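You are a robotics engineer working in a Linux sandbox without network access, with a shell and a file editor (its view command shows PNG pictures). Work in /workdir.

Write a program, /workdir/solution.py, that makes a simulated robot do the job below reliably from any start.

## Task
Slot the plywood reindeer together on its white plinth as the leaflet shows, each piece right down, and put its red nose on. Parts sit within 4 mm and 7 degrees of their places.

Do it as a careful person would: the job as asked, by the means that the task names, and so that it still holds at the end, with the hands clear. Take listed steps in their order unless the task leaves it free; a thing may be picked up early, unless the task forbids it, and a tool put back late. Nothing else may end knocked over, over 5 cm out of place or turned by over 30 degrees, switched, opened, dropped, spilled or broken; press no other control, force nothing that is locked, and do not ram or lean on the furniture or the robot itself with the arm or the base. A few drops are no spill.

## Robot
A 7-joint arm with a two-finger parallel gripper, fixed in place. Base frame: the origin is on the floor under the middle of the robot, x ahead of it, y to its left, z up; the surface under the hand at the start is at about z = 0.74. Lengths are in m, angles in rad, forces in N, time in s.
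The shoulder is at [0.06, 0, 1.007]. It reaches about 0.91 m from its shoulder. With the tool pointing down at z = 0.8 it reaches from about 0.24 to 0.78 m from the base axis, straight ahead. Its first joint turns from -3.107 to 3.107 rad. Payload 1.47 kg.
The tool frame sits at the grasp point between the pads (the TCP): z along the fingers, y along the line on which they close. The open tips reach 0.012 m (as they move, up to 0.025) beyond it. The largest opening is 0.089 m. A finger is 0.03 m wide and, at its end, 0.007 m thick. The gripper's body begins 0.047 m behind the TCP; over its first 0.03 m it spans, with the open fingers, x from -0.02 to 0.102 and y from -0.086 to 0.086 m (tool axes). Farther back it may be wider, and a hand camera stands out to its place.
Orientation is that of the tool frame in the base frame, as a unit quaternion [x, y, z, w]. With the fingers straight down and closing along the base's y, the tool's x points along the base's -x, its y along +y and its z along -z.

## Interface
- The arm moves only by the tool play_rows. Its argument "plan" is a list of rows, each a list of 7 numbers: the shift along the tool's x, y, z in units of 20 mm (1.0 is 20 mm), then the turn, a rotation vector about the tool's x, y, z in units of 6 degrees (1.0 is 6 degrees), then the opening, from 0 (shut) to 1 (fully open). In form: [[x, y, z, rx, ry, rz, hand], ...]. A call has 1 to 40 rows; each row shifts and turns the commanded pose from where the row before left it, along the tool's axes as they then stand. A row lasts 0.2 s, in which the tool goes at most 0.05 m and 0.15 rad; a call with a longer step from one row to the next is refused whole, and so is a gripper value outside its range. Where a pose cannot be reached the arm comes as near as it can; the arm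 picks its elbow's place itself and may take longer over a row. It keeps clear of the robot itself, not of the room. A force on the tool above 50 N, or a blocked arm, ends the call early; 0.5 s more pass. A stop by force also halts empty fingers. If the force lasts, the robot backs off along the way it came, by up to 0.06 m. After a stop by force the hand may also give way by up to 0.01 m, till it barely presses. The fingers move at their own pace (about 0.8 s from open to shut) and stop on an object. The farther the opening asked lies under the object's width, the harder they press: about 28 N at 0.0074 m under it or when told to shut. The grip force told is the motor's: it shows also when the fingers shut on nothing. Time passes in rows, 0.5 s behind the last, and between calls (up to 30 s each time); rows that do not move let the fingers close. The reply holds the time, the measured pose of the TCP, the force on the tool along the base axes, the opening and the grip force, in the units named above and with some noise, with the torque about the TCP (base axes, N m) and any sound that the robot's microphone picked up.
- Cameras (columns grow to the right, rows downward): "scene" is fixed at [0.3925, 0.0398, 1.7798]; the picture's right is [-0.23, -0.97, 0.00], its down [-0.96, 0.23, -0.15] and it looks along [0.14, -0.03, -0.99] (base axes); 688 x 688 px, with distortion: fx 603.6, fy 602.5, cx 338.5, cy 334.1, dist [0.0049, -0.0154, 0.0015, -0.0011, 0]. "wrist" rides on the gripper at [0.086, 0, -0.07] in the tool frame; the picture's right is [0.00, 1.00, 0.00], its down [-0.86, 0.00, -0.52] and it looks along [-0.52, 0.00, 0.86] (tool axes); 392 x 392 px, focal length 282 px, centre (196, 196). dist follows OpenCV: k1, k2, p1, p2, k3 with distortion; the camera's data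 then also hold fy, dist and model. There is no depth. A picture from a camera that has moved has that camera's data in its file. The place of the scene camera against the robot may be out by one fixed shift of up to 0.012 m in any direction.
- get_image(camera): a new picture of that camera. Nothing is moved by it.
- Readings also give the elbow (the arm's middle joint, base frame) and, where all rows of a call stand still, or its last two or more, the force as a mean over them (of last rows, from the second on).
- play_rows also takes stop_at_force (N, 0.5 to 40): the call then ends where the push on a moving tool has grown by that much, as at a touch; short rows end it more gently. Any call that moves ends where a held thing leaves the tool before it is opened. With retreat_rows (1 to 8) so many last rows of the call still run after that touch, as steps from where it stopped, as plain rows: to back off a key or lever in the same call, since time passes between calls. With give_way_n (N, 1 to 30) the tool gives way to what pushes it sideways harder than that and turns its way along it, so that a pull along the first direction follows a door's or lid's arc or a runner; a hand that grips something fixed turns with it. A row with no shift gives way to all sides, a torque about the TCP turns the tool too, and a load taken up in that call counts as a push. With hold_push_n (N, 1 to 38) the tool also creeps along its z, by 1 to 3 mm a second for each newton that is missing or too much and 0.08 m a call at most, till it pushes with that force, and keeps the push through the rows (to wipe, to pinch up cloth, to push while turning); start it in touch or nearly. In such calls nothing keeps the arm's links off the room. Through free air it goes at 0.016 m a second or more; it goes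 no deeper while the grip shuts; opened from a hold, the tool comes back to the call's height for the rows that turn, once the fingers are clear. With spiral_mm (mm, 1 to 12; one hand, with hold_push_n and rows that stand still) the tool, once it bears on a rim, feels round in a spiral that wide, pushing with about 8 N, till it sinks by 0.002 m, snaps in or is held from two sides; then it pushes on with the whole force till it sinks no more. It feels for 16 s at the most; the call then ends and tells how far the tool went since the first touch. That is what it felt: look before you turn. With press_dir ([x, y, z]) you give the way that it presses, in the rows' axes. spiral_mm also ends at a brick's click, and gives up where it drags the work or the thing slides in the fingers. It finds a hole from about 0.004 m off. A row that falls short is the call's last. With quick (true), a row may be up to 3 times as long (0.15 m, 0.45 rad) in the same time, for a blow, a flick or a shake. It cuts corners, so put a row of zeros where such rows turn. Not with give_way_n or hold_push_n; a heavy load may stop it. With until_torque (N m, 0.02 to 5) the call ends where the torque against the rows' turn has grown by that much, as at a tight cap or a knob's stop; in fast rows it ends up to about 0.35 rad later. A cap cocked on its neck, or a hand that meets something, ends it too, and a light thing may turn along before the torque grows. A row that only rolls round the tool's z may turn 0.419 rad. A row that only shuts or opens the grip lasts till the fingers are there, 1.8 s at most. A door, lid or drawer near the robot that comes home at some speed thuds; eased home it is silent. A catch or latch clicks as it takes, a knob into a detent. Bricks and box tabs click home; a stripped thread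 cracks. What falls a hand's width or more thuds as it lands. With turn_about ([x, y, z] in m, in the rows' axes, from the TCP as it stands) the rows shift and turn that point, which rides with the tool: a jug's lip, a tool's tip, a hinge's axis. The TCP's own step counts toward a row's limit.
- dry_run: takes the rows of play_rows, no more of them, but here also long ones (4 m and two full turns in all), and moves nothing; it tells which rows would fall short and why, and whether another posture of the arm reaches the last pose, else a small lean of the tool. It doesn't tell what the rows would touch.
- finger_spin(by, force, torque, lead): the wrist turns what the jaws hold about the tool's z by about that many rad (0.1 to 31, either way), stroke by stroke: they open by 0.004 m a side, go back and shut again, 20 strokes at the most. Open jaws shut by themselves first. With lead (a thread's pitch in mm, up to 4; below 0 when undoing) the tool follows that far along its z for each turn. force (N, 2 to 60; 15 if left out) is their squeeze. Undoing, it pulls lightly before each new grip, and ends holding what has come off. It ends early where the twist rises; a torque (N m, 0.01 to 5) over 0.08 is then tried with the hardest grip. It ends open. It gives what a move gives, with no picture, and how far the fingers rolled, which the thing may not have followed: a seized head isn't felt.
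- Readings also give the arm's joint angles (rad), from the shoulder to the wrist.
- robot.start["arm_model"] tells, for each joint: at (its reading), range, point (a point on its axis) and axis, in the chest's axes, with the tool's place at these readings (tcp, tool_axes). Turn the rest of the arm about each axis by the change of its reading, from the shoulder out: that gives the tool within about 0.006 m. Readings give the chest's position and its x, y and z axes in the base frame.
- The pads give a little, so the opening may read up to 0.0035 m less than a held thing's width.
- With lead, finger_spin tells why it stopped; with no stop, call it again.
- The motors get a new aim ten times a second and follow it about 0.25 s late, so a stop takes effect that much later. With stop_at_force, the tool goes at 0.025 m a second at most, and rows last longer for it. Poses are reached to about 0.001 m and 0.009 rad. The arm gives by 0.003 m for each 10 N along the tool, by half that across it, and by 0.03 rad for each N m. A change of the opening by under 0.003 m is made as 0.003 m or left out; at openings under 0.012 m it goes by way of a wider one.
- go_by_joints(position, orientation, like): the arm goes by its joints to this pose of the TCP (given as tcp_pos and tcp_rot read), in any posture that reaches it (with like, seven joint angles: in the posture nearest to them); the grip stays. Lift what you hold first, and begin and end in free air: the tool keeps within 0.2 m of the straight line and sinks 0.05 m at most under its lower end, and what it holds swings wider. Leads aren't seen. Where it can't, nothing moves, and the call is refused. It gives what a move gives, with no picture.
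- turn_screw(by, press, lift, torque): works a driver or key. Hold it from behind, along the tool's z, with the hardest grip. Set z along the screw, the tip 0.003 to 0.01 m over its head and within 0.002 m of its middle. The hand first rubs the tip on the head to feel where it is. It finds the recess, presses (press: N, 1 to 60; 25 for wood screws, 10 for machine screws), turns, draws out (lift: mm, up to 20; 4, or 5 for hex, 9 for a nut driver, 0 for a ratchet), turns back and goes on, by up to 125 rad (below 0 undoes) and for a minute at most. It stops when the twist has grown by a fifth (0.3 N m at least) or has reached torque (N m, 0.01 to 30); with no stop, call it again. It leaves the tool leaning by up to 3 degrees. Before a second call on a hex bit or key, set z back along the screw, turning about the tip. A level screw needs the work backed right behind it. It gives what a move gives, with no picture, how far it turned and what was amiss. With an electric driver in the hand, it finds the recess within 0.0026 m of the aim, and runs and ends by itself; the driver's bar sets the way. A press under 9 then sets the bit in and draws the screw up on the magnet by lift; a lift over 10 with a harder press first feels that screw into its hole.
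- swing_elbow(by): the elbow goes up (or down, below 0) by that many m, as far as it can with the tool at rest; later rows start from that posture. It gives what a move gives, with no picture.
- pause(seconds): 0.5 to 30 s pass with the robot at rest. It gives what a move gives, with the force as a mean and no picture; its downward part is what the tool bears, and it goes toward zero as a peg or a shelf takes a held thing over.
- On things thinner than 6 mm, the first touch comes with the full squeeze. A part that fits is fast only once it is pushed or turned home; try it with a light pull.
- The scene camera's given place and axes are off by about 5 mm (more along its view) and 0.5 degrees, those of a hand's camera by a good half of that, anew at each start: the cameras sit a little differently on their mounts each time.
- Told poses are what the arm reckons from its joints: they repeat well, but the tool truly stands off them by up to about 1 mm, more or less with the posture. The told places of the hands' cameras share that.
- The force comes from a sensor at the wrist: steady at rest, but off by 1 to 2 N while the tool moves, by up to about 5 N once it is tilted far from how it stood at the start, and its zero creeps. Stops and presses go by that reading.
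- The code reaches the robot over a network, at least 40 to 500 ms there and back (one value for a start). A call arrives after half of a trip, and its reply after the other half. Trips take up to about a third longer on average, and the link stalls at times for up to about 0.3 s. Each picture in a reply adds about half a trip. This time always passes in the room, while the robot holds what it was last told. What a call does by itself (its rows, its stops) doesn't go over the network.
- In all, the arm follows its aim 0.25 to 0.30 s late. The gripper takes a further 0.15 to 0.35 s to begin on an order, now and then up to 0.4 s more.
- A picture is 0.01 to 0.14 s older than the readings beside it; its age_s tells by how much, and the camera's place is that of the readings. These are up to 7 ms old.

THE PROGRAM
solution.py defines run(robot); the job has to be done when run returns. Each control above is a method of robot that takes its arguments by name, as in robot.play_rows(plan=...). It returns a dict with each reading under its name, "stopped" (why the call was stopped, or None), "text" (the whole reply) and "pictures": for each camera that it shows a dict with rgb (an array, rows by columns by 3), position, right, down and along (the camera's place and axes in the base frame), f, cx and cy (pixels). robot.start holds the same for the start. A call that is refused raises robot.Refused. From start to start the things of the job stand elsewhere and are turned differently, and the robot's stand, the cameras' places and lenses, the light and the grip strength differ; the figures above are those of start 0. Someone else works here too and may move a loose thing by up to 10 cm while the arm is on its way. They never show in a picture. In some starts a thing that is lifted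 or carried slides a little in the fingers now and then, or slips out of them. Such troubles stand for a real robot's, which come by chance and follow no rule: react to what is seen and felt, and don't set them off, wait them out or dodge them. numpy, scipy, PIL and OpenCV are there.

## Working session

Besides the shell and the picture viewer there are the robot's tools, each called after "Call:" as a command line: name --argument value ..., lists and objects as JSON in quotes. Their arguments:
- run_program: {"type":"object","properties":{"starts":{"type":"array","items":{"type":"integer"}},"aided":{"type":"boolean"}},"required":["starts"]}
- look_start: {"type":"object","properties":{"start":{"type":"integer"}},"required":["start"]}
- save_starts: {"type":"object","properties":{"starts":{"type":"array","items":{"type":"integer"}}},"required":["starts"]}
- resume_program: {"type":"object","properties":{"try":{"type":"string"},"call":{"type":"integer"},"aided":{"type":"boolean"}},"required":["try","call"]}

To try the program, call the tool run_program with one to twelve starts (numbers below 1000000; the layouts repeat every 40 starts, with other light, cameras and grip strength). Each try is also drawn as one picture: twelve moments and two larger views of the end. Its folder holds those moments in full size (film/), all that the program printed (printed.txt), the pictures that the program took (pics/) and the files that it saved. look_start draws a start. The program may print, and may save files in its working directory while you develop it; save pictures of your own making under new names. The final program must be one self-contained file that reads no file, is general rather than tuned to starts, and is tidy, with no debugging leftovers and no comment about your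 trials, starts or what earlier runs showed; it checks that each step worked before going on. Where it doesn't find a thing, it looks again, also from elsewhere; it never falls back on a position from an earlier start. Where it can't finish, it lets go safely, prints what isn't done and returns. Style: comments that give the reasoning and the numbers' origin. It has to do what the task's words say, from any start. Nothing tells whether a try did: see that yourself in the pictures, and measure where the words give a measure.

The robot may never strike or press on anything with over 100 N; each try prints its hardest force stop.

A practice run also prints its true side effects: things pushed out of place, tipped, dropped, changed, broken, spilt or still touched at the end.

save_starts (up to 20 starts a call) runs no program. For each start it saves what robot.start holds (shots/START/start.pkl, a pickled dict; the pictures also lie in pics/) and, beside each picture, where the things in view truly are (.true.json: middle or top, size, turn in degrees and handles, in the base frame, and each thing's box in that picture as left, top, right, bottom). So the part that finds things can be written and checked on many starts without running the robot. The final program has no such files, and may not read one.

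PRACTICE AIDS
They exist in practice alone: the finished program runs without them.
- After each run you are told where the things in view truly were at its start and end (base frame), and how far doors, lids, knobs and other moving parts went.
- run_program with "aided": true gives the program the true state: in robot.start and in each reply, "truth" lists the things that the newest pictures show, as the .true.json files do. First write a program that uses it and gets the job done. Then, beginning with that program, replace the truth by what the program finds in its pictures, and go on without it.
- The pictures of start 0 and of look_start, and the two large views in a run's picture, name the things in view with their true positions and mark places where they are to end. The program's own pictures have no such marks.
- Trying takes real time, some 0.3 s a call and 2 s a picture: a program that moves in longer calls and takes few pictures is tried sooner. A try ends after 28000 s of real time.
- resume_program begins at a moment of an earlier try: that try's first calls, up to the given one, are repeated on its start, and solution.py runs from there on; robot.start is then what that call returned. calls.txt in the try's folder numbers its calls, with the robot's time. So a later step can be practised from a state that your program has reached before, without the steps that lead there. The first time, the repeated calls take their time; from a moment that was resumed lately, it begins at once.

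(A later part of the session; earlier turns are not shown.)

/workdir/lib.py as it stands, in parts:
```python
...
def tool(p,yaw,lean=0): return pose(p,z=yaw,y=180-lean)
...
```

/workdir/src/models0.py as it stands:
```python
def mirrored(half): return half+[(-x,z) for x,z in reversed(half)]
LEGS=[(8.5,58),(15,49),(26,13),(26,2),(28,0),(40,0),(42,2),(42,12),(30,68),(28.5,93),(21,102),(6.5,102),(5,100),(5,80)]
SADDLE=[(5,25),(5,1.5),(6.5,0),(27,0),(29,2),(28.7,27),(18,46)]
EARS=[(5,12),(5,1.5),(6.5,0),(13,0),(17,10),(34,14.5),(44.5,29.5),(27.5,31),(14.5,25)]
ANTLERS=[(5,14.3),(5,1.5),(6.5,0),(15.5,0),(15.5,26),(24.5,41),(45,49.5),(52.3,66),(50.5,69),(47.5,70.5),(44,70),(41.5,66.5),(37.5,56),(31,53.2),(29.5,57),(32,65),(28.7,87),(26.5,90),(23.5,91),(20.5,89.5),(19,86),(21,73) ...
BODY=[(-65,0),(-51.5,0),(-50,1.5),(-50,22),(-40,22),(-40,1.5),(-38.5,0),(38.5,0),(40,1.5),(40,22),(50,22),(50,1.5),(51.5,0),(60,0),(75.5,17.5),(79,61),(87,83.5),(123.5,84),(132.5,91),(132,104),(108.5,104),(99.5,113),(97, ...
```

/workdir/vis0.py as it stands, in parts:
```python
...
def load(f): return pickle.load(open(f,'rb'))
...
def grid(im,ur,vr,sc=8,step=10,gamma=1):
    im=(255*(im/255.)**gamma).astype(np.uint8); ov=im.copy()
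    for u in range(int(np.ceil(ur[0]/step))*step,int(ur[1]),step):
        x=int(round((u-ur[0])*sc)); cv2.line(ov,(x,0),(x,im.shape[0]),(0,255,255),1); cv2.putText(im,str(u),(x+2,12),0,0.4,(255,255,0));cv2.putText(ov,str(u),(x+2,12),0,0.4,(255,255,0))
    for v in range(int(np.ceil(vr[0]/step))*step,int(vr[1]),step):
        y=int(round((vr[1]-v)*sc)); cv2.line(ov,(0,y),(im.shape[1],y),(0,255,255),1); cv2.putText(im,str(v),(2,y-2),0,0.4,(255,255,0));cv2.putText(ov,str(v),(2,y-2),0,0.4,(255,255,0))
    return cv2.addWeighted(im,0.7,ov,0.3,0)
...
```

View /workdir/m.png

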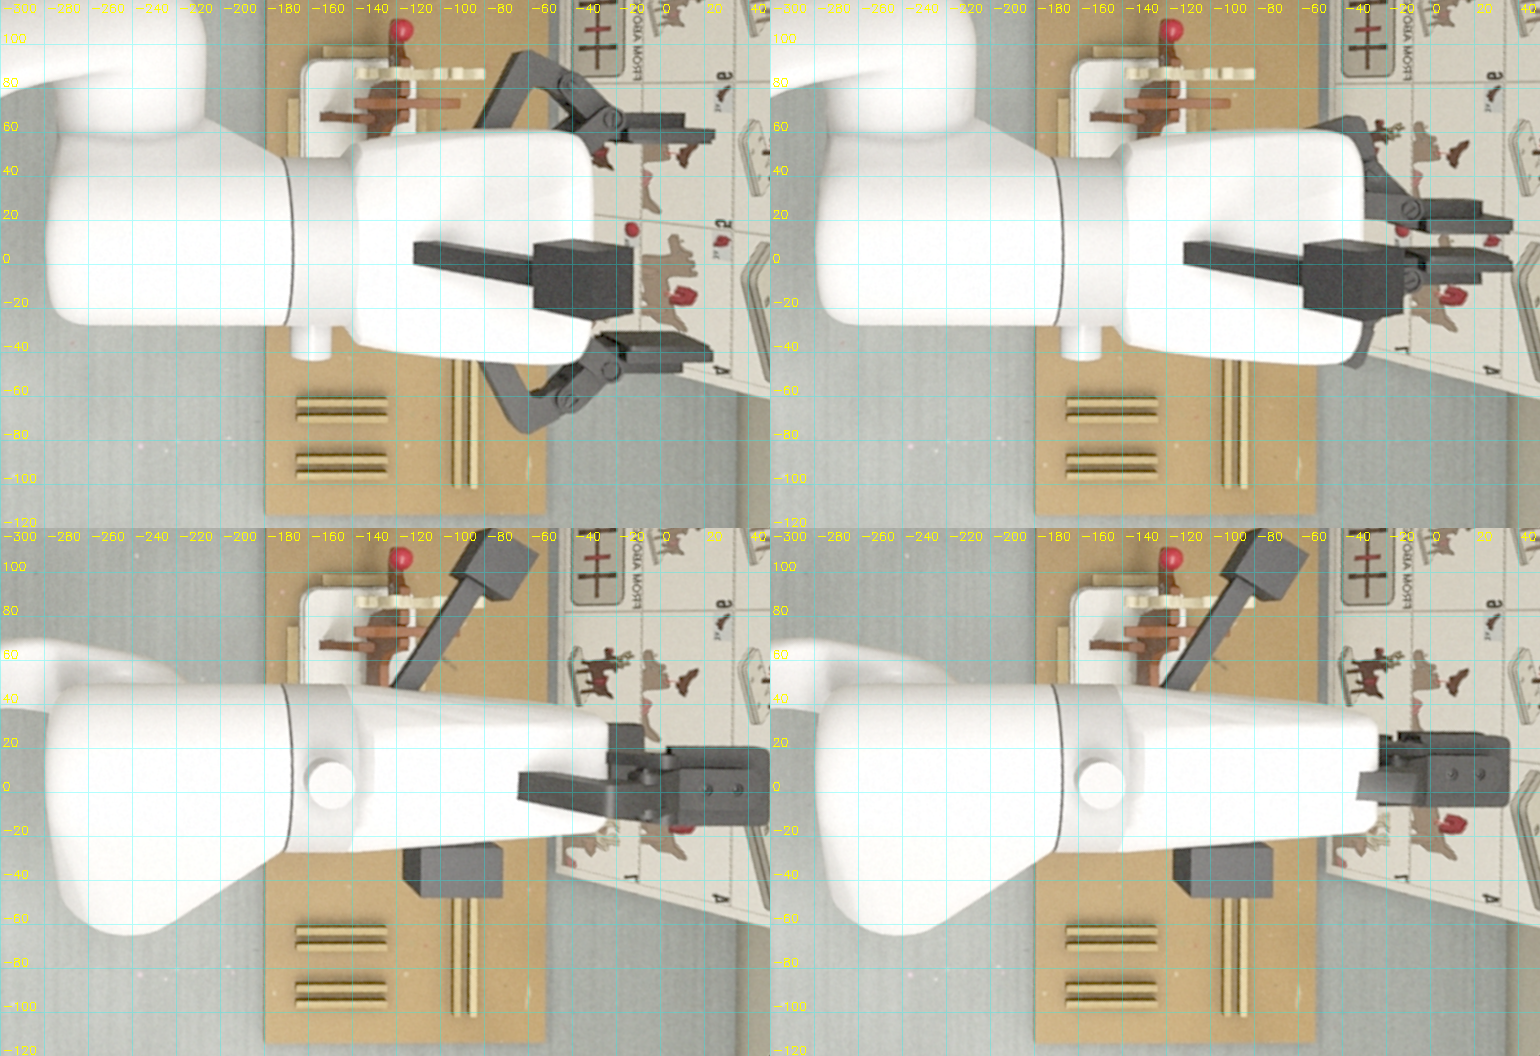

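```bash
cd /workdir && cat > src/a_geom.py <<'E'
import cv2
import numpy as np
from scipy.spatial.transform import Rotation

# --------------------------------------------------------------------------------------------------
# Poses: 4 x 4 matrices (or stacks of them), in millimetres and degrees
# --------------------------------------------------------------------------------------------------

inv = np.linalg.inv
norm = np.linalg.norm
UP = np.array([0.0, 0.0, 1.0])


def pose(place=(0, 0, 0), **turns):
    """A pose at place, turned about its own axes in the order given: pose(p, z=90, y=10)."""
    T = np.eye(4)
    T[:3, 3] = place
    for axis, angle in turns.items():
        T[:3, :3] = T[:3, :3] @ Rotation.from_euler(axis, angle, degrees=True).as_matrix()
    return T


def twisted(twist):
    """The pose for six numbers, a shift and a rotation vector; or a stack of poses for rows."""
    twist = np.asarray(twist, float)
    T = np.tile(np.eye(4), twist.shape[:-1] + (1, 1))
    T[..., :3, 3] = twist[..., :3]
    T[..., :3, :3] = Rotation.from_rotvec(twist[..., 3:], degrees=True).as_matrix()
    return T


def twist_of(T):
    return np.r_[T[:3, 3], Rotation.from_matrix(T[:3, :3]).as_rotvec(degrees=True)]


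def apply(T, points):
    """Points carried by a pose; for a stack of poses, one set of points for each."""
    points = np.asarray(points, float)
    shift = T[..., :3, 3] if points.ndim == 1 else T[..., None, :3, 3]
    return points @ np.swapaxes(T[..., :3, :3], -1, -2) + shift


def unit(v):
    return v / (norm(v, axis=-1, keepdims=True) + 1e-12)


def dot(a, b):
    return (a * b).sum(-1)


def angle_between(a, b):
    return np.degrees(np.arccos(np.clip(dot(unit(a), unit(b)), -1, 1)))


def heading(direction):
    return np.degrees(np.arctan2(direction[..., 1], direction[..., 0]))


def wrap(angle):
    return (angle + 180) % 360 - 180


def spaced(low, high, step):
    """From low to high, both included, in equal steps no longer than step."""
    return np.linspace(low, high, int(np.ceil(abs(high - low) / step)) + 1)


def lattice(*axes):
    return np.stack(np.meshgrid(*axes, indexing="ij"), -1).reshape(-1, len(axes))


# --------------------------------------------------------------------------------------------------
# Shapes: what room they take, what they hide, and which of their edges a camera sees
# --------------------------------------------------------------------------------------------------

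class Prism:
    """An outline in the x-z plane of frame, given anticlockwise, with a thickness along y."""

    def __init__(self, outline, thick, frame=np.eye(4), holes=(), bevel=0.5, creases=True):
        self.loops = [np.array(outline, float)] + [np.array(hole, float)[::-1] for hole in holes]
        self.corners = np.vstack(self.loops)
        self.sides = np.vstack([np.roll(loop, -1, 0) - loop for loop in self.loops])
        self.half, self.bevel, self.creases = thick / 2, bevel, creases
        self.frame, self.local = frame, inv(frame)
        self.low, self.high = self.corners.min(0), self.corners.max(0)
        self.centre = apply(frame, np.insert((self.low + self.high) / 2, 1, 0))
        self.radius = np.hypot(norm(self.high - self.low) / 2, self.half)
        self.samples = None
        self.skins = {}

    def contains(self, xz):
        a, d = self.corners, self.sides
        x, z = xz[:, :1], xz[:, 1:]
        crossing = a[:, 0] + (z - a[:, 1]) * d[:, 0] / (d[:, 1] + 1e-9)
        return (((a[:, 1] > z) != (a[:, 1] + d[:, 1] > z)) & (x < crossing)).sum(1) % 2 == 1

    def skin(self, step):
        """Points all over the surface, about step apart."""
        if step not in self.skins:
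            rim = np.vstack([a + np.outer(spaced(0, 1, step / norm(d))[:-1], d)
                             for a, d in zip(self.corners, self.sides)])
            face = lattice(*(spaced(a, b, step)[1:-1] for a, b in zip(self.low, self.high)))
            face = face[self.contains(face)]
            points = [np.insert(rim, 1, y, axis=1) for y in spaced(-self.half, self.half, step)]
            points += [np.insert(face, 1, y, axis=1) for y in (-self.half, self.half)]
            self.skins[step] = apply(self.frame, np.vstack(points))
        return self.skins[step]

    def hides(self, eye, points):
        """Whether the prism lies between each point and the eye."""
        hidden = norm(np.cross(self.centre - points, unit(eye - points)), axis=1) < self.radius
        if not hidden.any():
            return hidden
        start = apply(self.local, points[hidden])
        ray = apply(self.local, eye) - start
        # The stretch of each ray between the two faces, laid into the outline's plane.
        t = (np.array([-self.half, self.half]) - start[:, 1:2]) / (ray[:, 1:2] + 1e-9)
        t = np.clip(np.sort(t), 0, 1)
        p = (start + ray * t[:, :1])[:, ::2]
        d = (ray * (t[:, 1:] - t[:, :1]))[:, None, ::2]
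        gap, side = self.corners - p[:, None], self.sides
        det = d[..., 0] * side[:, 1] - d[..., 1] * side[:, 0] + 1e-12
        s = (gap[..., 0] * side[:, 1] - gap[..., 1] * side[:, 0]) / det
        u = (gap[..., 0] * d[..., 1] - gap[..., 1] * d[..., 0]) / det
        crossed = ((s > 0) & (s < 1) & (u >= 0) & (u < 1)).any(1)
        hidden[hidden] = (t[:, 1] > t[:, 0]) & (crossed | self.contains(p))
        return hidden

    def sample_edges(self):
        """Rows of: point, direction, the normals of the two faces that meet there, convex, bevel."""
        across, rows = np.array([0, 1.0, 0]), []
        for loop in self.loops:
            corners = np.insert(loop, 1, 0, axis=1)
            sides = np.roll(corners, -1, 0) - corners
            normals = unit(np.cross(across, sides))
            for corner, side, normal, before in zip(corners, sides, normals, np.roll(normals, 1, 0)):
                # Samples stay 1 mm off the corners, where the picture's blur bends an edge.
                length = norm(side)
                for s in np.arange(1.25 + (length - 2.5) % 1.5 / 2, length - 1, 1.5):
                    for face in (across, -across):
                        point = corner + side * s / length + face * self.half
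                        point -= (face + normal) * self.bevel
                        rows.append([*point, *unit(side), *normal, *face, 1, self.bevel])
                for y in np.linspace(-0.55, 0.55, 5) * self.half:
                    convex = dot(before, side) < 0
                    rows.append([*(corner + across * y), *across, *normal, *before, convex, 0])
        return np.array(rows)

    def edges(self, eye):
        """Edge points that face the eye, their outward normals across the line of sight, and
        which of them lie on the silhouette (the others are creases between two visible faces)."""
        if self.samples is None:
            self.samples = self.sample_edges()
        point, along, n1, n2, convex, bevel = np.split(self.samples, [3, 6, 9, 12, 13], axis=1)
        sight = unit(apply(self.local, eye) - point)
        c1, c2 = dot(n1, sight), dot(n2, sight)
        rim = (c1 * c2 < 0) & (convex[:, 0] > 0)
        # A crease shows if its faces differ by 25 degrees and neither is seen nearly edge on.
        crease = (np.minimum(c1, c2) > 0.25) & (dot(n1, n2) < 0.9) & self.creases
        out = unit(np.cross(along, sight))
        out *= np.where(dot(out, n1 + n2) < 0, -1, 1)[:, None]
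        point = point + bevel * np.where(rim[:, None], out, unit(n1 + n2))
        keep = rim | crease
        return apply(self.frame, point[keep]), out[keep] @ self.frame[:3, :3].T, rim[keep]


def box(x, y, z):
    """The prism between the given limits along each axis."""
    (x0, x1), (y0, y1), (z0, z1) = sorted(x), sorted(y), sorted(z)
    return Prism([(x0, z0), (x1, z0), (x1, z1), (x0, z1)], y1 - y0, pose((0, (y0 + y1) / 2, 0)))


class Ball:
    """A ball that stands on a flat in the plane z = 0, with a hole in the middle of the flat."""

    def __init__(self, radius, height, hole):
        self.radius, self.hole = radius, hole
        self.centre = np.array([0, 0, height - radius])
        self.flat = np.sqrt(radius ** 2 - self.centre[2] ** 2)

    def skin(self, step):
        count = int(4 * np.pi * (self.radius / step) ** 2)
        z, turn = np.linspace(-1, 1, count), 2.39996 * np.arange(count)  # the golden angle
        r = np.sqrt(1 - z * z)
        points = self.centre + self.radius * np.c_[r * np.cos(turn), r * np.sin(turn), z]
        points[:, 2] = np.maximum(points[:, 2], 0)
        return points

    def hides(self, eye, points):
        ray, to_centre = unit(eye - points), self.centre - points
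        return (dot(ray, to_centre) > 3) & (norm(np.cross(to_centre, ray), axis=1) < self.radius)

    def edges(self, eye):
        turn = np.radians(np.arange(0, 360, 6.0))[:, None]
        sight, sine = unit(eye - self.centre), self.radius / norm(eye - self.centre)
        a = unit(np.cross(sight, [0.36, 0.48, 0.8]))
        ring = np.cos(turn) * a + np.sin(turn) * np.cross(sight, a)
        out = sine * sight + np.sqrt(1 - sine ** 2) * ring
        point = self.centre + self.radius * out
        keep = point[:, 2] > 0
        return point[keep], out[keep], np.ones(keep.sum(), bool)
E
cat > t8.py <<'E'
exec(open('src/a_geom.py').read()); exec(open('src/models0.py').read())
import pickle,glob,re
from vis0 import Cam
shapes={'legs':Prism(mirrored(LEGS),9),'saddle':Prism(mirrored(SADDLE),9),'ears':Prism(mirrored(EARS),9),'antlers':Prism(mirrored(ANTLERS),9),'body':Prism(BODY,9)}
import matplotlib; matplotlib.use('Agg')
E
python3 t8.py; python3 -c "import matplotlib" ; cat > t8.py <<'E'
import pickle,glob,numpy as np,cv2
ims=[]
for d in sorted(glob.glob('runs/01[45]_start*')):
    acc=np.zeros((300,400))
    for f in glob.glob(d+'/*.pkl'):
        rgb=pickle.load(open(f,'rb'))['pictures']['wrist']['rgb'].astype(np.float32)
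        l=np.log(cv2.GaussianBlur(rgb,(0,0),0.8)+6)
        m=rgb.max(2)>45
        a=(l[...,0]-l[...,1])[m]; b=(l[...,1]-l[...,2])[m]
        acc+=np.histogram2d(b,a,bins=(300,400),range=((-.6,1.4),(-.4,2.27)))[0]
    im=cv2.applyColorMap((255*np.log1p(acc)/np.log1p(acc.max())).astype(np.uint8)[::-1],cv2.COLORMAP_JET)
    for v in np.arange(0,2.3,0.25): x=int((v+.4)*150); cv2.line(im,(x,0),(x,300),(255,255,255) if v%1==0 else (90,90,90),1)
    for v in np.arange(-.5,1.4,0.25): y=300-int((v+.6)*150); cv2.line(im,(0,y),(400,y),(255,255,255) if v%1==0 else (90,90,90),1)
    cv2.putText(im,d[5:],(250,20),0,0.5,(255,255,255)); ims.append(im)
cv2.imwrite('m.png',np.vstack([np.hstack(ims[i:i+4]) for i in (0,4,8)]))
E
python3 t8.py
```

```text
Traceback (most recent call last):
  File "/workdir/t8.py", line 5, in <module>
    import matplotlib; matplotlib.use('Agg')
    ^^^^^^^^^^^^^^^^^
ModuleNotFoundError: No module named 'matplotlib'
Traceback (most recent call last):
  File "<string>", line 1, in <module>
    import matplotlib
ModuleNotFoundError: No module named 'matplotlib'
```

View /workdir/m.png

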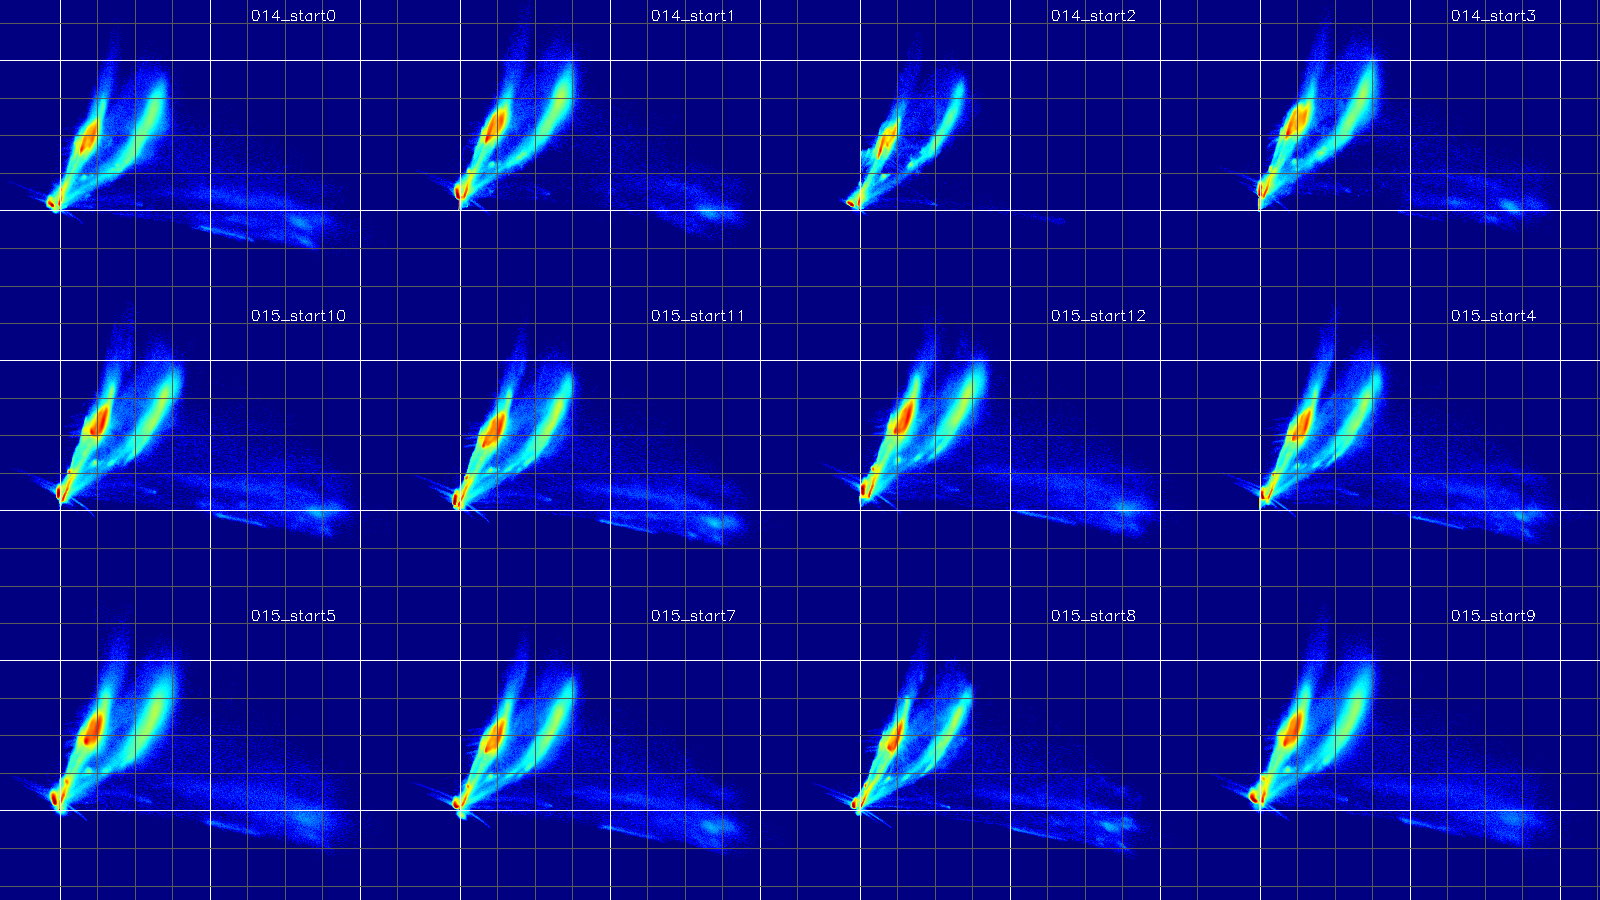

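```bash
cd /workdir && cat > src/b_kit.py <<'E'


# --------------------------------------------------------------------------------------------------
# The kit. All measures were taken from wrist pictures rectified onto the faces of the parts.
# A piece's frame has x along the ply, y across it and z up, with the origin at its lower edge.
# --------------------------------------------------------------------------------------------------

def mirrored(half):
    return half + [(-x, z) for x, z in reversed(half)]


def rounded(length, width, radius):
    """The outline of a rectangle with round corners."""
    return [(sx * (length / 2 - radius) + radius * np.cos(np.radians(start + a)),
             sz * (width / 2 - radius) + radius * np.sin(np.radians(start + a)))
            for sx, sz, start in ((1, 1, 0), (-1, 1, 90), (-1, -1, 180), (1, -1, 270))
            for a in (0, 22.5, 45, 67.5, 90)]


PLY = 9.0
#OUTLINES
NOSE = Ball(radius=10.5, height=19.0, hole=3.0)


class Thing:
    """Something in the room. Its shapes are matched with pictures; its rest only takes up room."""

    def __init__(self, name, colour, shapes, rest=()):
        self.name, self.colour = name, colour
        self.shapes, self.solids = shapes, [*shapes, *rest]
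        self.pose = None  # unknown; else in the base frame, or in the tool frame while it is held
        self.held = False

    def pose_in(self, picture):
        return picture.tool @ self.pose if self.held else self.pose

    def skin(self, step):
        return np.vstack([solid.skin(step) for solid in self.solids])


def make_plinth():
    """Two tiers; the origin is in the middle of the top, with x toward the reindeer's head."""
    mortises = [[(x - 5.2, z - 8.5), (x + 5.2, z - 8.5), (x + 5.2, z + 8.5), (x - 5.2, z + 8.5)]
                for x in (-45, 45) for z in (-34, 34)]
    upper = Prism(rounded(204, 114, 15), 12, pose((0, 0, -6), x=90), mortises, creases=False)
    lower = Prism(rounded(210, 120, 18), 14, pose((0, 0, -19), x=90), creases=False)
    return Thing("plinth", "white", [upper], [lower])


def fingertip(opening):
    """How far the tips reach beyond the TCP: the fingers swing on links 55 mm long."""
    return np.sqrt(55.0 ** 2 - (opening / 2 - 8.9) ** 2) - 30.0


def finger_boxes(opening):
    """The two fingers in the tool frame: thin ends, thick roots, and the links behind them."""
    tip, y = fingertip(opening), opening / 2
    limits = [((-15, 15), (y, y + 7), (tip - 14, tip)),
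              ((-15, 15), (y, y + 14), (tip - 50, tip - 14)),
              ((-18, 18), (y, y + 26), (tip - 60, tip - 48)),
              ((-18, 18), (y, y + 52 - opening / 9), (tip - 105, tip - 60))]
    return [box(x, np.multiply(y, side), z) for x, y, z in limits for side in (-1, 1)]
E
cat > src/outlines.py <<'E'
LEGS=[(8.5,58),(15,49),(26,13),(26,2),(28,0),(40,0),(42,2),(42,12),(30,68),(28.5,93),(21,102),(6.5,102),(5,100),(5,80)]
SADDLE=[(5,25),(5,1.5),(6.5,0),(27,0),(29,2),(28.7,27),(18,46)]
EARS=[(5,12),(5,1.5),(6.5,0),(13,0),(17,10),(34,14.5),(44.5,29.5),(27.5,31),(14.5,25)]
ANTLERS=[(5,14.3),(5,1.5),(6.5,0),(15.5,0),(15.5,26),(24.5,41),(45,49.5),(52.3,66),(50.5,69),(47.5,70.5),(44,70),(41.5,66.5),(37.5,56),(31,53.2),(29.5,57),(32,65),(28.7,87),(26.5,90),(23.5,91),(20.5,89.5),(19,86),(21,73),(14,76.5),(10.5,76),(8.3,73),(9.5,68),(19.5,59.5),(18,48),(5.5,27)]
BODY=[(-65,0),(-51.5,0),(-50,1.5),(-50,22),(-40,22),(-40,1.5),(-38.5,0),(38.5,0),(40,1.5),(40,22),(50,22),(50,1.5),(51.5,0),(60,0),(75.5,17.5),(79,61),(87,83.5),(123.5,84),(132.5,91),(132,104),(108.5,104),(99.5,113),(97,126),(90,126),(88.7,124),(88.7,114),(78.7,114),(78.7,124),(77.4,126),(66,126),(64.7,124),(64.7,116),(54.7,116),(54.7,124),(53.4,126),(44.7,126),(41,108),(38.3,70),(28.3,56),(-1.5,56),(-3,54),(-3,44),(-13,44),(-13,54),(-14.5,56),(-58.5,56),(-73,69.5),(-87.5,74.5),(-86,60.5),(-77.3,47.5),(-79,14)]
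E
cat > src/c_vision.py <<'E'


# --------------------------------------------------------------------------------------------------
# Seeing
# --------------------------------------------------------------------------------------------------

# The wrist camera in the tool frame, as given; its axes are the picture's right, down and along.
MOUNT = pose((86, 0, -70), y=-31.1, z=90)


def ramp(value, low, high):
    """0 at low, 1 at high, straight in between."""
    return np.clip((value - low) / (high - low), 0, 1)


def colour_share(rgb, colour, white):
    """For each pixel, how surely it has the kit's colour of that name (0 to 1).

    Shade leaves the ratios of the channels nearly alone. As (log R/G, log G/B) counted from white,
    the board lies near (0.22, 0.48), brown (0.65, 0.6), red (1.6, 0), cream (0.07, 0.23)."""
    log = np.log(rgb + 6)
    a, b = log[..., 0] - log[..., 1] - white[0], log[..., 1] - log[..., 2] - white[1]
    light = rgb.max(-1)
    if colour == "brown":
        return ramp(a - 0.45 * np.maximum(b, 0.15), 0.10, 0.20) * ramp(a - b, 0.55, 0.35) * ramp(light, 16, 28)
    if colour == "red":
        return ramp(a - np.maximum(b, 0), 0.35, 0.55) * ramp(light, 20, 35)
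    if colour == "cream":
        return ramp(b, 0.06, 0.12) * ramp(b, 0.42, 0.32) * ramp(a, 0.25, 0.17) * ramp(light, 40, 70)
    return ramp(np.hypot(a, b), 0.2, 0.12) * ramp(light, 90, 140)


class Picture:
    """A wrist picture, with the pose of the tool and the fingers' opening as it was taken."""

    def __init__(self, raw, tcp, opening):
        self.rgb = raw["rgb"].astype(np.float32)
        self.f, self.centre = raw["f"], np.array([raw["cx"], raw["cy"]]) - 0.5
        # The camera's axes are told more finely than the tool's; its place less steadily.
        axes = Rotation.from_matrix(np.array([raw["right"], raw["down"], raw["along"]]).T)
        self.tool = pose(tcp)
        self.tool[:3, :3] = axes.as_matrix() @ MOUNT[:3, :3].T
        self.fingers = Thing("fingers", None, [], finger_boxes(opening))
        self.fingers.pose = self.tool
        self.shares = {}

    def shows(self, pixels, margin=0):
        return ((pixels >= margin) & (pixels <= np.array(self.rgb.shape[1::-1]) - 1 - margin)).all(-1)


def read(image, pixels, smooth=cv2.INTER_LINEAR):
    """The image's values at a table of pixel positions."""
    return cv2.remap(image, pixels.astype(np.float32), None, smooth, borderMode=cv2.BORDER_REPLICATE)


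class Eyes:
    """Finds things of known shape in wrist pictures and measures their poses."""

    def __init__(self, things):
        self.things = things
        self.mount = MOUNT
        self.white = np.array([0.0, 0.07])

    def share(self, picture, colour):
        if colour not in picture.shares:
            picture.shares[colour] = colour_share(
                cv2.GaussianBlur(picture.rgb, (0, 0), 0.6), colour, self.white).astype(np.float32)
        return picture.shares[colour]

    def eye(self, picture):
        return apply(picture.tool, self.mount[:3, 3])

    def project(self, picture, points, mount=None):
        p = apply(inv(picture.tool @ (self.mount if mount is None else mount)), points)
        return p[..., :2] / np.maximum(p[..., 2:], 1) * picture.f + picture.centre

    def hidden(self, picture, points, things):
        """Which of the points (base frame) lie behind one of the things."""
        hidden = np.zeros(len(points), bool)
        for thing in things:
            local = inv(thing.pose_in(picture))
            eye, own = apply(local, self.eye(picture)), apply(local, points)
            for solid in thing.solids:
                hidden[~hidden] = solid.hides(eye, own[~hidden])
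        return hidden

    def visible_edges(self, thing, picture):
        """Edge points (the thing's frame), their pixels, outward normals there, silhouette flags."""
        T = thing.pose_in(picture)
        eye = apply(inv(T), self.eye(picture))
        point, out, rim = map(np.concatenate, zip(*(shape.edges(eye) for shape in thing.shapes)))
        pixels = self.project(picture, apply(T, point))
        others = [t for t in self.things if t.pose is not None and t is not thing] + [picture.fingers]
        # Both sides of an edge must be in sight, or another thing's edge would be taken for it.
        keep = picture.shows(pixels, 5)
        keep[keep] = ~self.hidden(picture, apply(T, point + 0.8 * out)[keep], others + [thing])
        keep[keep] = ~self.hidden(picture, apply(T, point - 1.0 * out + 1.5 * unit(eye - point))[keep], others)
        point, out, rim, pixels = point[keep], out[keep], rim[keep], pixels[keep]
        along = np.cross(out, unit(eye - point))
        tangent = unit(self.project(picture, apply(T, point + 0.1 * along)) - pixels)
        normals = tangent[:, ::-1] * [1, -1]
        normals *= np.sign(dot(normals, self.project(picture, apply(T, point + 0.1 * out)) - pixels))[:, None]
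        return point, pixels, normals, rim

    def find_edges(self, picture, colour, pixels, normals, rim, reach):
        """Looks along each normal, up to reach pixels each way, for a step that has the thing's
        colour on its inner side. Gives its offset, and how much to trust it (0 to 1)."""
        s = np.arange(-reach - 2.5, reach + 2.6, 0.5)
        line = pixels[:, None] + s[:, None] * normals[:, None]
        aside = (normals[:, ::-1] * [1, -1])[:, None]
        rgb = sum(read(picture.rgb, line + k * aside, cv2.INTER_CUBIC) for k in (-1, 0, 1)) / 3
        share = read(self.share(picture, colour), line)
        step = norm(rgb[:, 5:-3] - rgb[:, 3:-5], axis=2)
        before, here, after = step[:, :-2], step[:, 1:-1], step[:, 2:]
        inner, outer, s = share[:, 1:-9], share[:, 9:-1], s[5:-5]
        # Grain alone makes steps of about 2 grey levels in the dark and 2 % in the light.
        clear = here / (3 + 0.03 * rgb[:, 5:-5].max(2))
        trust = clear ** 2 / (clear ** 2 + 4) * (clear > 0.8) * (here >= before) * (here > after)
        trust *= np.where(rim[:, None], (0.15 + 0.85 * inner) * (1 - 0.6 * outer), 0.4 * inner * outer)
        rows, best = np.arange(len(pixels)), (trust * np.sqrt(here) * np.exp(-(s / reach) ** 2)).argmax(1)
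        a, b, c = before[rows, best], here[rows, best], after[rows, best]
        peak = np.clip((a - c) / np.minimum(2 * (a - 2 * b + c), -1e-6), -0.5, 0.5)
        return s[best] + 0.5 * peak, trust[rows, best]

    def fit(self, group, pictures, sigma, reaches=(6, 3, 2), about=None, calibrate=False):
        """Moves the things of the group, as one, till their edges lie on those in the pictures.

        sigma tells how well the pose was known before: three shifts and three turns, in the frame
        about (the first thing's, if left out). With calibrate the camera's mount is fitted too.
        Gives the share of the visible silhouette that was found in its place."""
        about = group[0].pose if about is None else about
        before, mount = [thing.pose for thing in group], self.mount
        sigma = np.r_[sigma, [4, 4, 4, 0.6, 0.6, 0.6] if calibrate else []]
        x, agreement = np.zeros(len(sigma)), 0.0

        def moved(x):
            return about @ twisted(x[:6]) @ inv(about), mount @ twisted(x[6:]) if calibrate else mount

        def misses(x):
            move, camera = moved(x)
            return np.concatenate([
                dot(self.project(picture, apply(parent @ move, points), camera) - found, normals)
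                for picture, parent, points, found, normals, _, _ in seen])

        for reach in reaches:
            seen = []
            for picture in pictures:
                for thing, first in zip(group, before):
                    points, pixels, normals, rim = self.visible_edges(thing, picture)
                    if len(points):
                        offset, trust = self.find_edges(picture, thing.colour, pixels, normals, rim, reach)
                        seen.append((picture, picture.tool if thing.held else np.eye(4), apply(first, points),
                                     pixels + offset[:, None] * normals, normals, trust, rim))
            if not seen:
                return 0.0
            trust, rim = np.concatenate([s[5] for s in seen]), np.concatenate([s[6] for s in seen])
            miss = misses(x)
            slopes = np.stack([(misses(x + 0.01 * e) - miss) / 0.01 for e in np.eye(len(x))], 1)
            # An edge is found to 0.2 px, but its neighbours share its error: each counts as 1 px.
            change = np.zeros(len(x))
            for width in np.geomspace(reach, reach / 4, 6):
                weight = trust / (1 + ((miss + slopes @ change) / width) ** 2) ** 2
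                normal = slopes.T @ (weight[:, None] * slopes) + np.diag(sigma ** -2.0)
                change = -np.linalg.solve(normal, slopes.T @ (weight * miss) + x / sigma ** 2)
            x = x + change
            move, self.mount = moved(x)
            for thing, first in zip(group, before):
                thing.pose = move @ first
            good = (abs(miss + slopes @ change) < 1.0) & (trust > 0.2)
            agreement = good[rim].sum() / max(rim.sum(), 20)
            self.last = (x, np.sqrt(np.diag(inv(normal))), rim.sum(), np.sqrt(np.mean((miss + slopes @ change)[good] ** 2)))
        return agreement
E
cat > dev.py <<'E'
import pickle,glob,re,sys,time,os
def source(parts):
    s=''.join(open(f'/workdir/src/{p}.py').read() for p in parts)
    return s.replace('#OUTLINES\n',open('/workdir/src/outlines.py').read())
exec(source(['a_geom','b_kit','c_vision']))
np.set_printoptions(precision=2,suppress=True,linewidth=170)
def pic(f):
    d=pickle.load(open(f,'rb')); p=Picture(d['pictures']['wrist'],np.array(d['tcp_pos'])*1000,d['width']*1000); p.d=d; p.name=os.path.basename(f); return p
def overlay(E,p,things,sc=3,reach=2):
    im=cv2.resize((255*(p.rgb/255)**0.8).astype(np.uint8),None,fx=sc,fy=sc,interpolation=cv2.INTER_CUBIC)
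    for t in things:
        if t.pose is None or not t.shapes: continue
        pts,px,n,rim=E.visible_edges(t,p)
        if not len(pts): continue
        off,tr=E.find_edges(p,t.colour,px,n,rim,reach)
        for q,o,w,r in zip(px,off,tr,rim):
            c=((0,255,0) if r else (0,255,255)) if (abs(o)<1 and w>(0.2 if r else 0.1)) else ((255,0,255) if r else (0,0,255))
            cv2.circle(im,tuple(np.round(((q+0.5)*sc-0.5)*16).astype(int)),12 if sc>1.5 else 4,c,-1,cv2.LINE_AA,4)
    im=np.ascontiguousarray(im[::-1,::-1]); cv2.putText(im,getattr(p,'name',''),(4,14),0,0.5,(255,255,0)); return im
def sheet(ims,cols,f='m.png'):
    h=max(i.shape[0] for i in ims); w=max(i.shape[1] for i in ims)
    W=np.zeros((h*((len(ims)+cols-1)//cols),w*cols,3),np.uint8)
    for k,i in enumerate(ims): W[k//cols*h:k//cols*h+i.shape[0],k%cols*w:k%cols*w+i.shape[1]]=i
    cv2.imwrite(f,W[...,::-1])
def rect(E,p,T,ur,vr,sc=6,y=0,gamma=0.7,step=10):
    U,V=np.meshgrid(np.arange(ur[0],ur[1],1/sc),np.arange(vr[1],vr[0],-1/sc))
    X=apply(T,np.stack([U,0*U+y,V],-1).reshape(-1,3)); q=E.project(p,X).reshape(*U.shape,2)
    im=np.clip(read(p.rgb,q,cv2.INTER_CUBIC),0,255)
    from vis0 import grid
    return grid(im,ur,vr,sc,step,gamma)
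E
cat > t9.py <<'E'
from dev import *
R='runs/017_start4/'
plinth=make_plinth(); plinth.pose=pose((582,60,775),z=-90)
E=Eyes([plinth])
ps=[pic(R+f'cal{i}.pkl') for i in range(7)]
t=time.time()
print(E.fit([plinth],ps,[5,5,5,.1,.1,2],(8,4,2,2),calibrate=True),E.last,time.time()-t)
print(twist_of(plinth.pose),twist_of(inv(MOUNT)@E.mount))
sheet([overlay(E,p,[plinth],2) for p in ps[:4]],2)
E
python3 t9.py
```

```text
0.8615058965830057 (array([ 0.82, -0.13, -0.79,  0.03, -0.04, -0.22,  4.1 ,  1.87, -3.61,  0.06, -0.33,  0.4 ]), array([0.04, 0.03, 0.15, 0.06, 0.04, 0.15, 0.26, 0.2 , 0.15, 0.04, 0.07, 0.14]), np.int64(3307), np.float64(0.2959747562376413)) 0.2667984962463379
[581.87  59.18 774.21  -0.01  -0.05 -90.22] [ 4.1   1.87 -3.61  0.06 -0.33  0.4 ]
```

View /workdir/m.png

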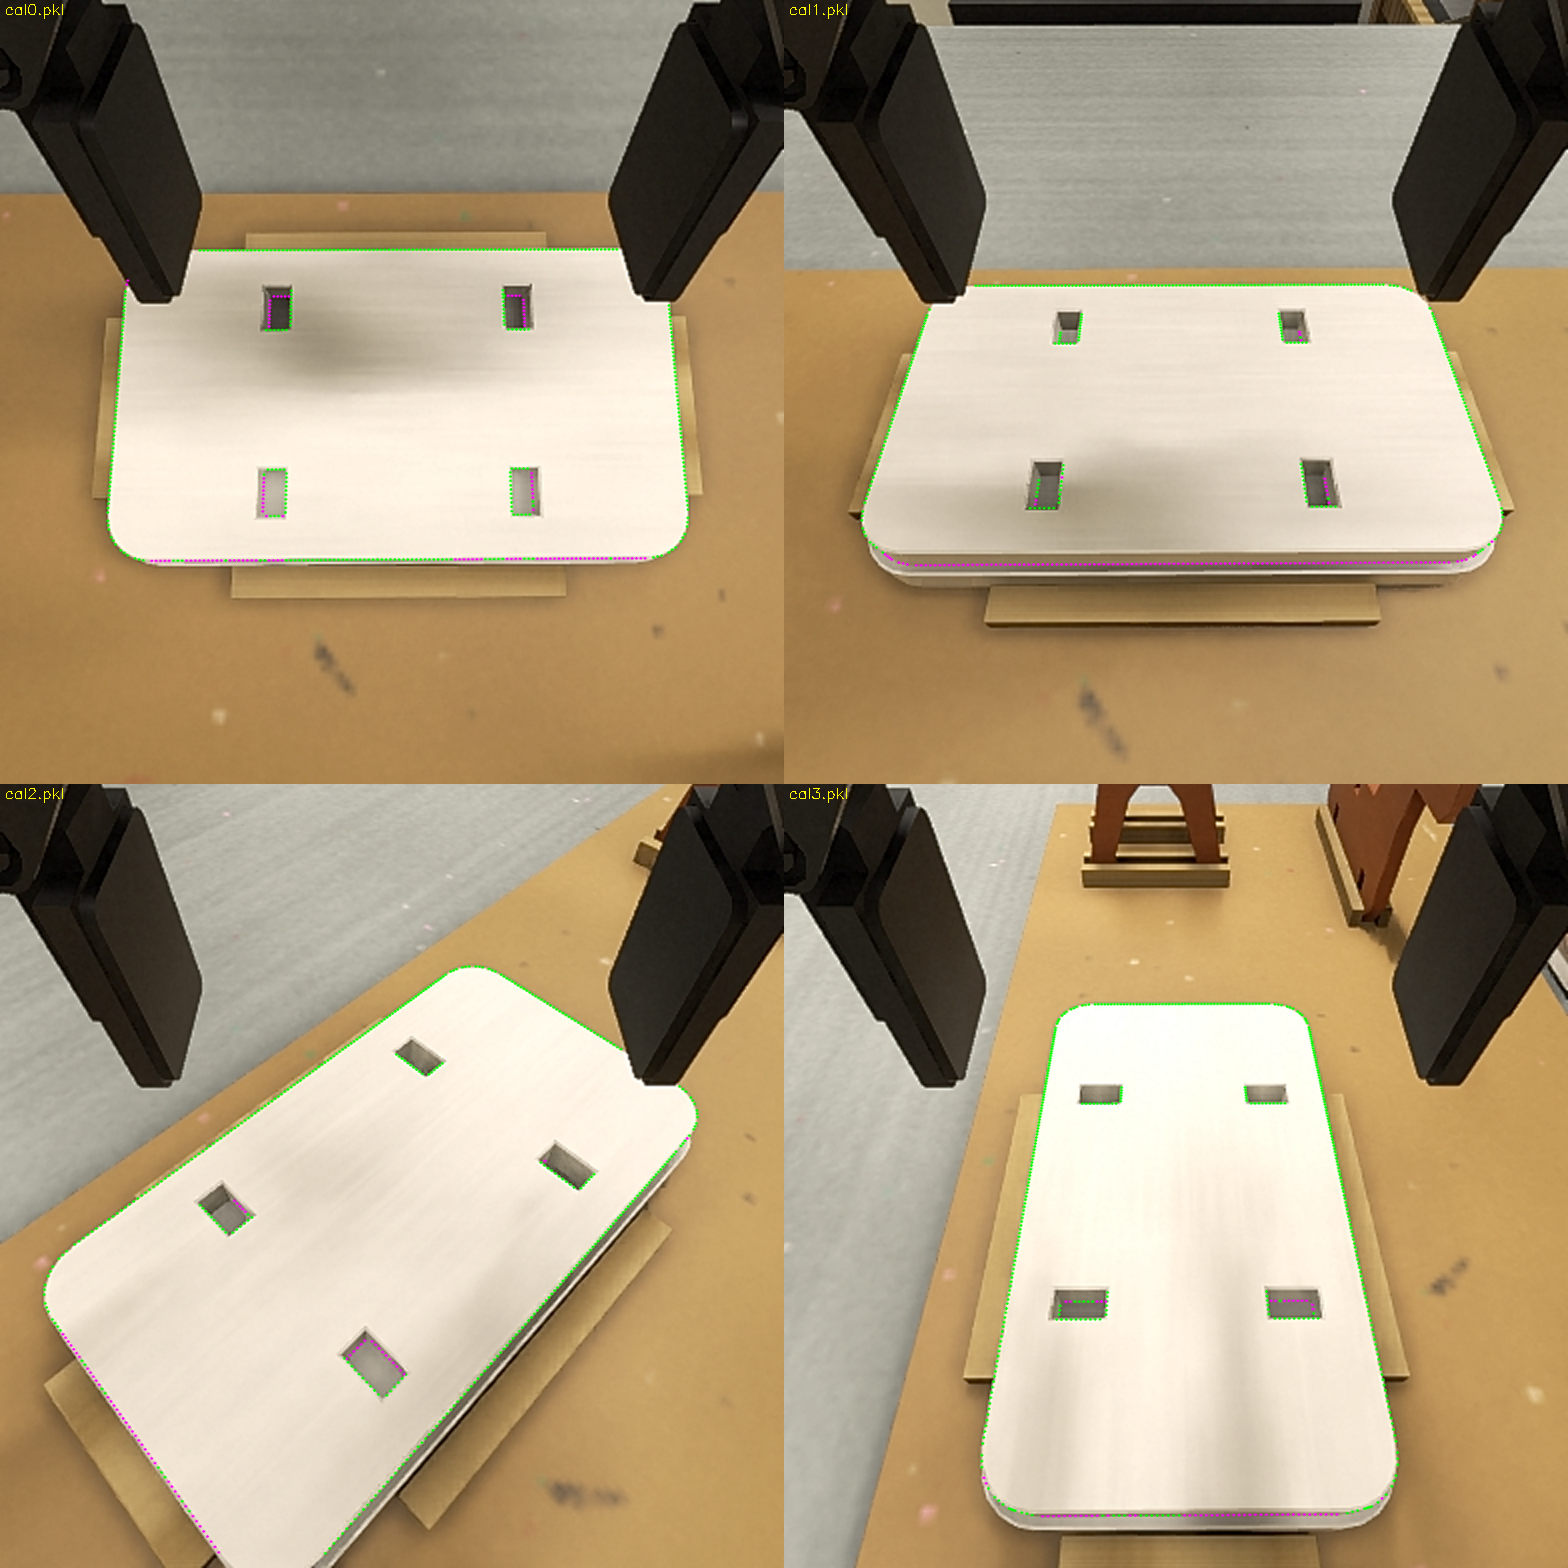

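```bash
cd /workdir && sed -i 's/upper = Prism(rounded(204, 114, 15), 12, pose((0, 0, -6), x=90)/upper = Prism(rounded(204, 114, 15), 20, pose((0, 0, -10), x=90)/' src/b_kit.py && cat > asm4.py <<'E'
from dev import *
R='runs/017_start4/'
def mk(n,c,o): return Thing(n,c,[Prism(o,9)])
plinth=make_plinth(); plinth.pose=pose((582,60,775),z=-90)
E=Eyes([plinth])
cal=[pic(R+f'cal{i}.pkl') for i in range(7)]
print(E.fit([plinth],cal,[5,5,5,.1,.1,2],(8,4,2,2),calibrate=True),E.last)
l1,l2,body,sad,ears,ant=mk('l1','brown',mirrored(LEGS)),mk('l2','brown',mirrored(LEGS)),mk('body','brown',BODY),mk('sad','red',mirrored(SADDLE)),mk('ears','brown',mirrored(EARS)),mk('ant','cream',mirrored(ANTLERS))
nose=Thing('nose','red',[NOSE])
P=plinth.pose; B=P@pose((0,0,46)); Z=pose(z=90)
l1.pose=P@pose((45,0,-12))@Z; l2.pose=P@pose((-45,0,-12))@Z; body.pose=B; sad.pose=B@pose((-8,0,21))@Z; ears.pose=B@pose((60,0,104))@Z; ant.pose=B@pose((84,0,100.5))@Z; nose.pose=B@pose((122,0,104))
E.things=[plinth,l1,l2,body,sad,ears,ant,nose]
ps={n:pic(R+n+'.pkl') for n in 'front0 front1 front2 front3 nose0 nose1 side0 back0 back1 back2 head0'.split()}
print(E.fit(E.things,list(ps.values()),[2,2,1,.1,.1,1]),E.last)
for t in E.things:
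    a=E.fit([t],list(ps.values()),[2,2,2,2,2,2]); print(t.name,round(a,2),twist_of(inv(plinth.pose)@t.pose@(inv(Z) if t in(l1,l2,sad,ears,ant) else np.eye(4))),E.last[2:])
def ro(t,p,ur,vr,sc):
    y=4.5*np.sign(apply(inv(t.pose),E.eye(p))[1])
    im=rect(E,p,t.pose,ur,vr,sc,y,0.55)
    o=t.shapes[0].corners; q=np.c_[(o[:,0]-ur[0])*sc,(vr[1]-o[:,1])*sc]
    for a in q: cv2.circle(im,tuple(np.round(a).astype(int)),2,(0,255,0),-1)
    return im
if __name__=='__main__':
    sheet([ro(ears,ps['head0'],(-52,52),(-10,95),7),ro(ears,ps['back0'],(-52,52),(-10,95),7),ro(ant,ps['front0'],(-55,55),(-6,95),7),ro(sad,ps['back0'],(-52,52),(-30,65),7)],2)
E
python3 asm4.py
```

```text
0.95754534928599 (array([ 0.84, -0.12, -0.95,  0.  , -0.05, -0.09,  3.53,  1.92, -3.39,  0.08, -0.18,  0.31]), array([0.05, 0.04, 0.16, 0.06, 0.04, 0.15, 0.29, 0.2 , 0.16, 0.05, 0.08, 0.14]), np.int64(2591), np.float64(0.28347870931323405))
0.7233455882352942 (array([-1.04, -0.36,  0.1 , -0.11,  0.12, -0.01]), array([0.04, 0.03, 0.03, 0.02, 0.02, 0.02]), np.int64(11968), np.float64(0.48648735341895116))
plinth 0.97 [ 0. -0.  0.  0. -0.  0.] (np.int64(1544), np.float64(0.3726107957988756))
l1 0.91 [ 45.2   -0.37 -11.98   0.1   -0.3   -0.32] (np.int64(1590), np.float64(0.41960782134088453))
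l2 0.95 [-44.99  -0.23 -11.91   0.25  -0.17   0.32] (np.int64(1004), np.float64(0.4211998807102429))
body 0.77 [ 0.04 -0.52 46.06  0.17  0.59  0.36] (np.int64(2735), np.float64(0.4625461395446437))
sad 0.9 [-7.36 -0.66 66.76  0.06 -0.5   0.79] (np.int64(811), np.float64(0.44597726676223753))
ears 0.7 [ 60.87  -0.83 150.     0.12  -3.11   0.21] (np.int64(980), np.float64(0.4589862469481712))
ant 0.42 [ 84.11  -0.32 147.12   0.22   0.01   0.11] (np.int64(2905), np.float64(0.5325159718927029))
nose 0.87 [122.5   -0.22 149.8    0.14   0.13   0.21] (np.int64(425), np.float64(0.34575114727485873))
```

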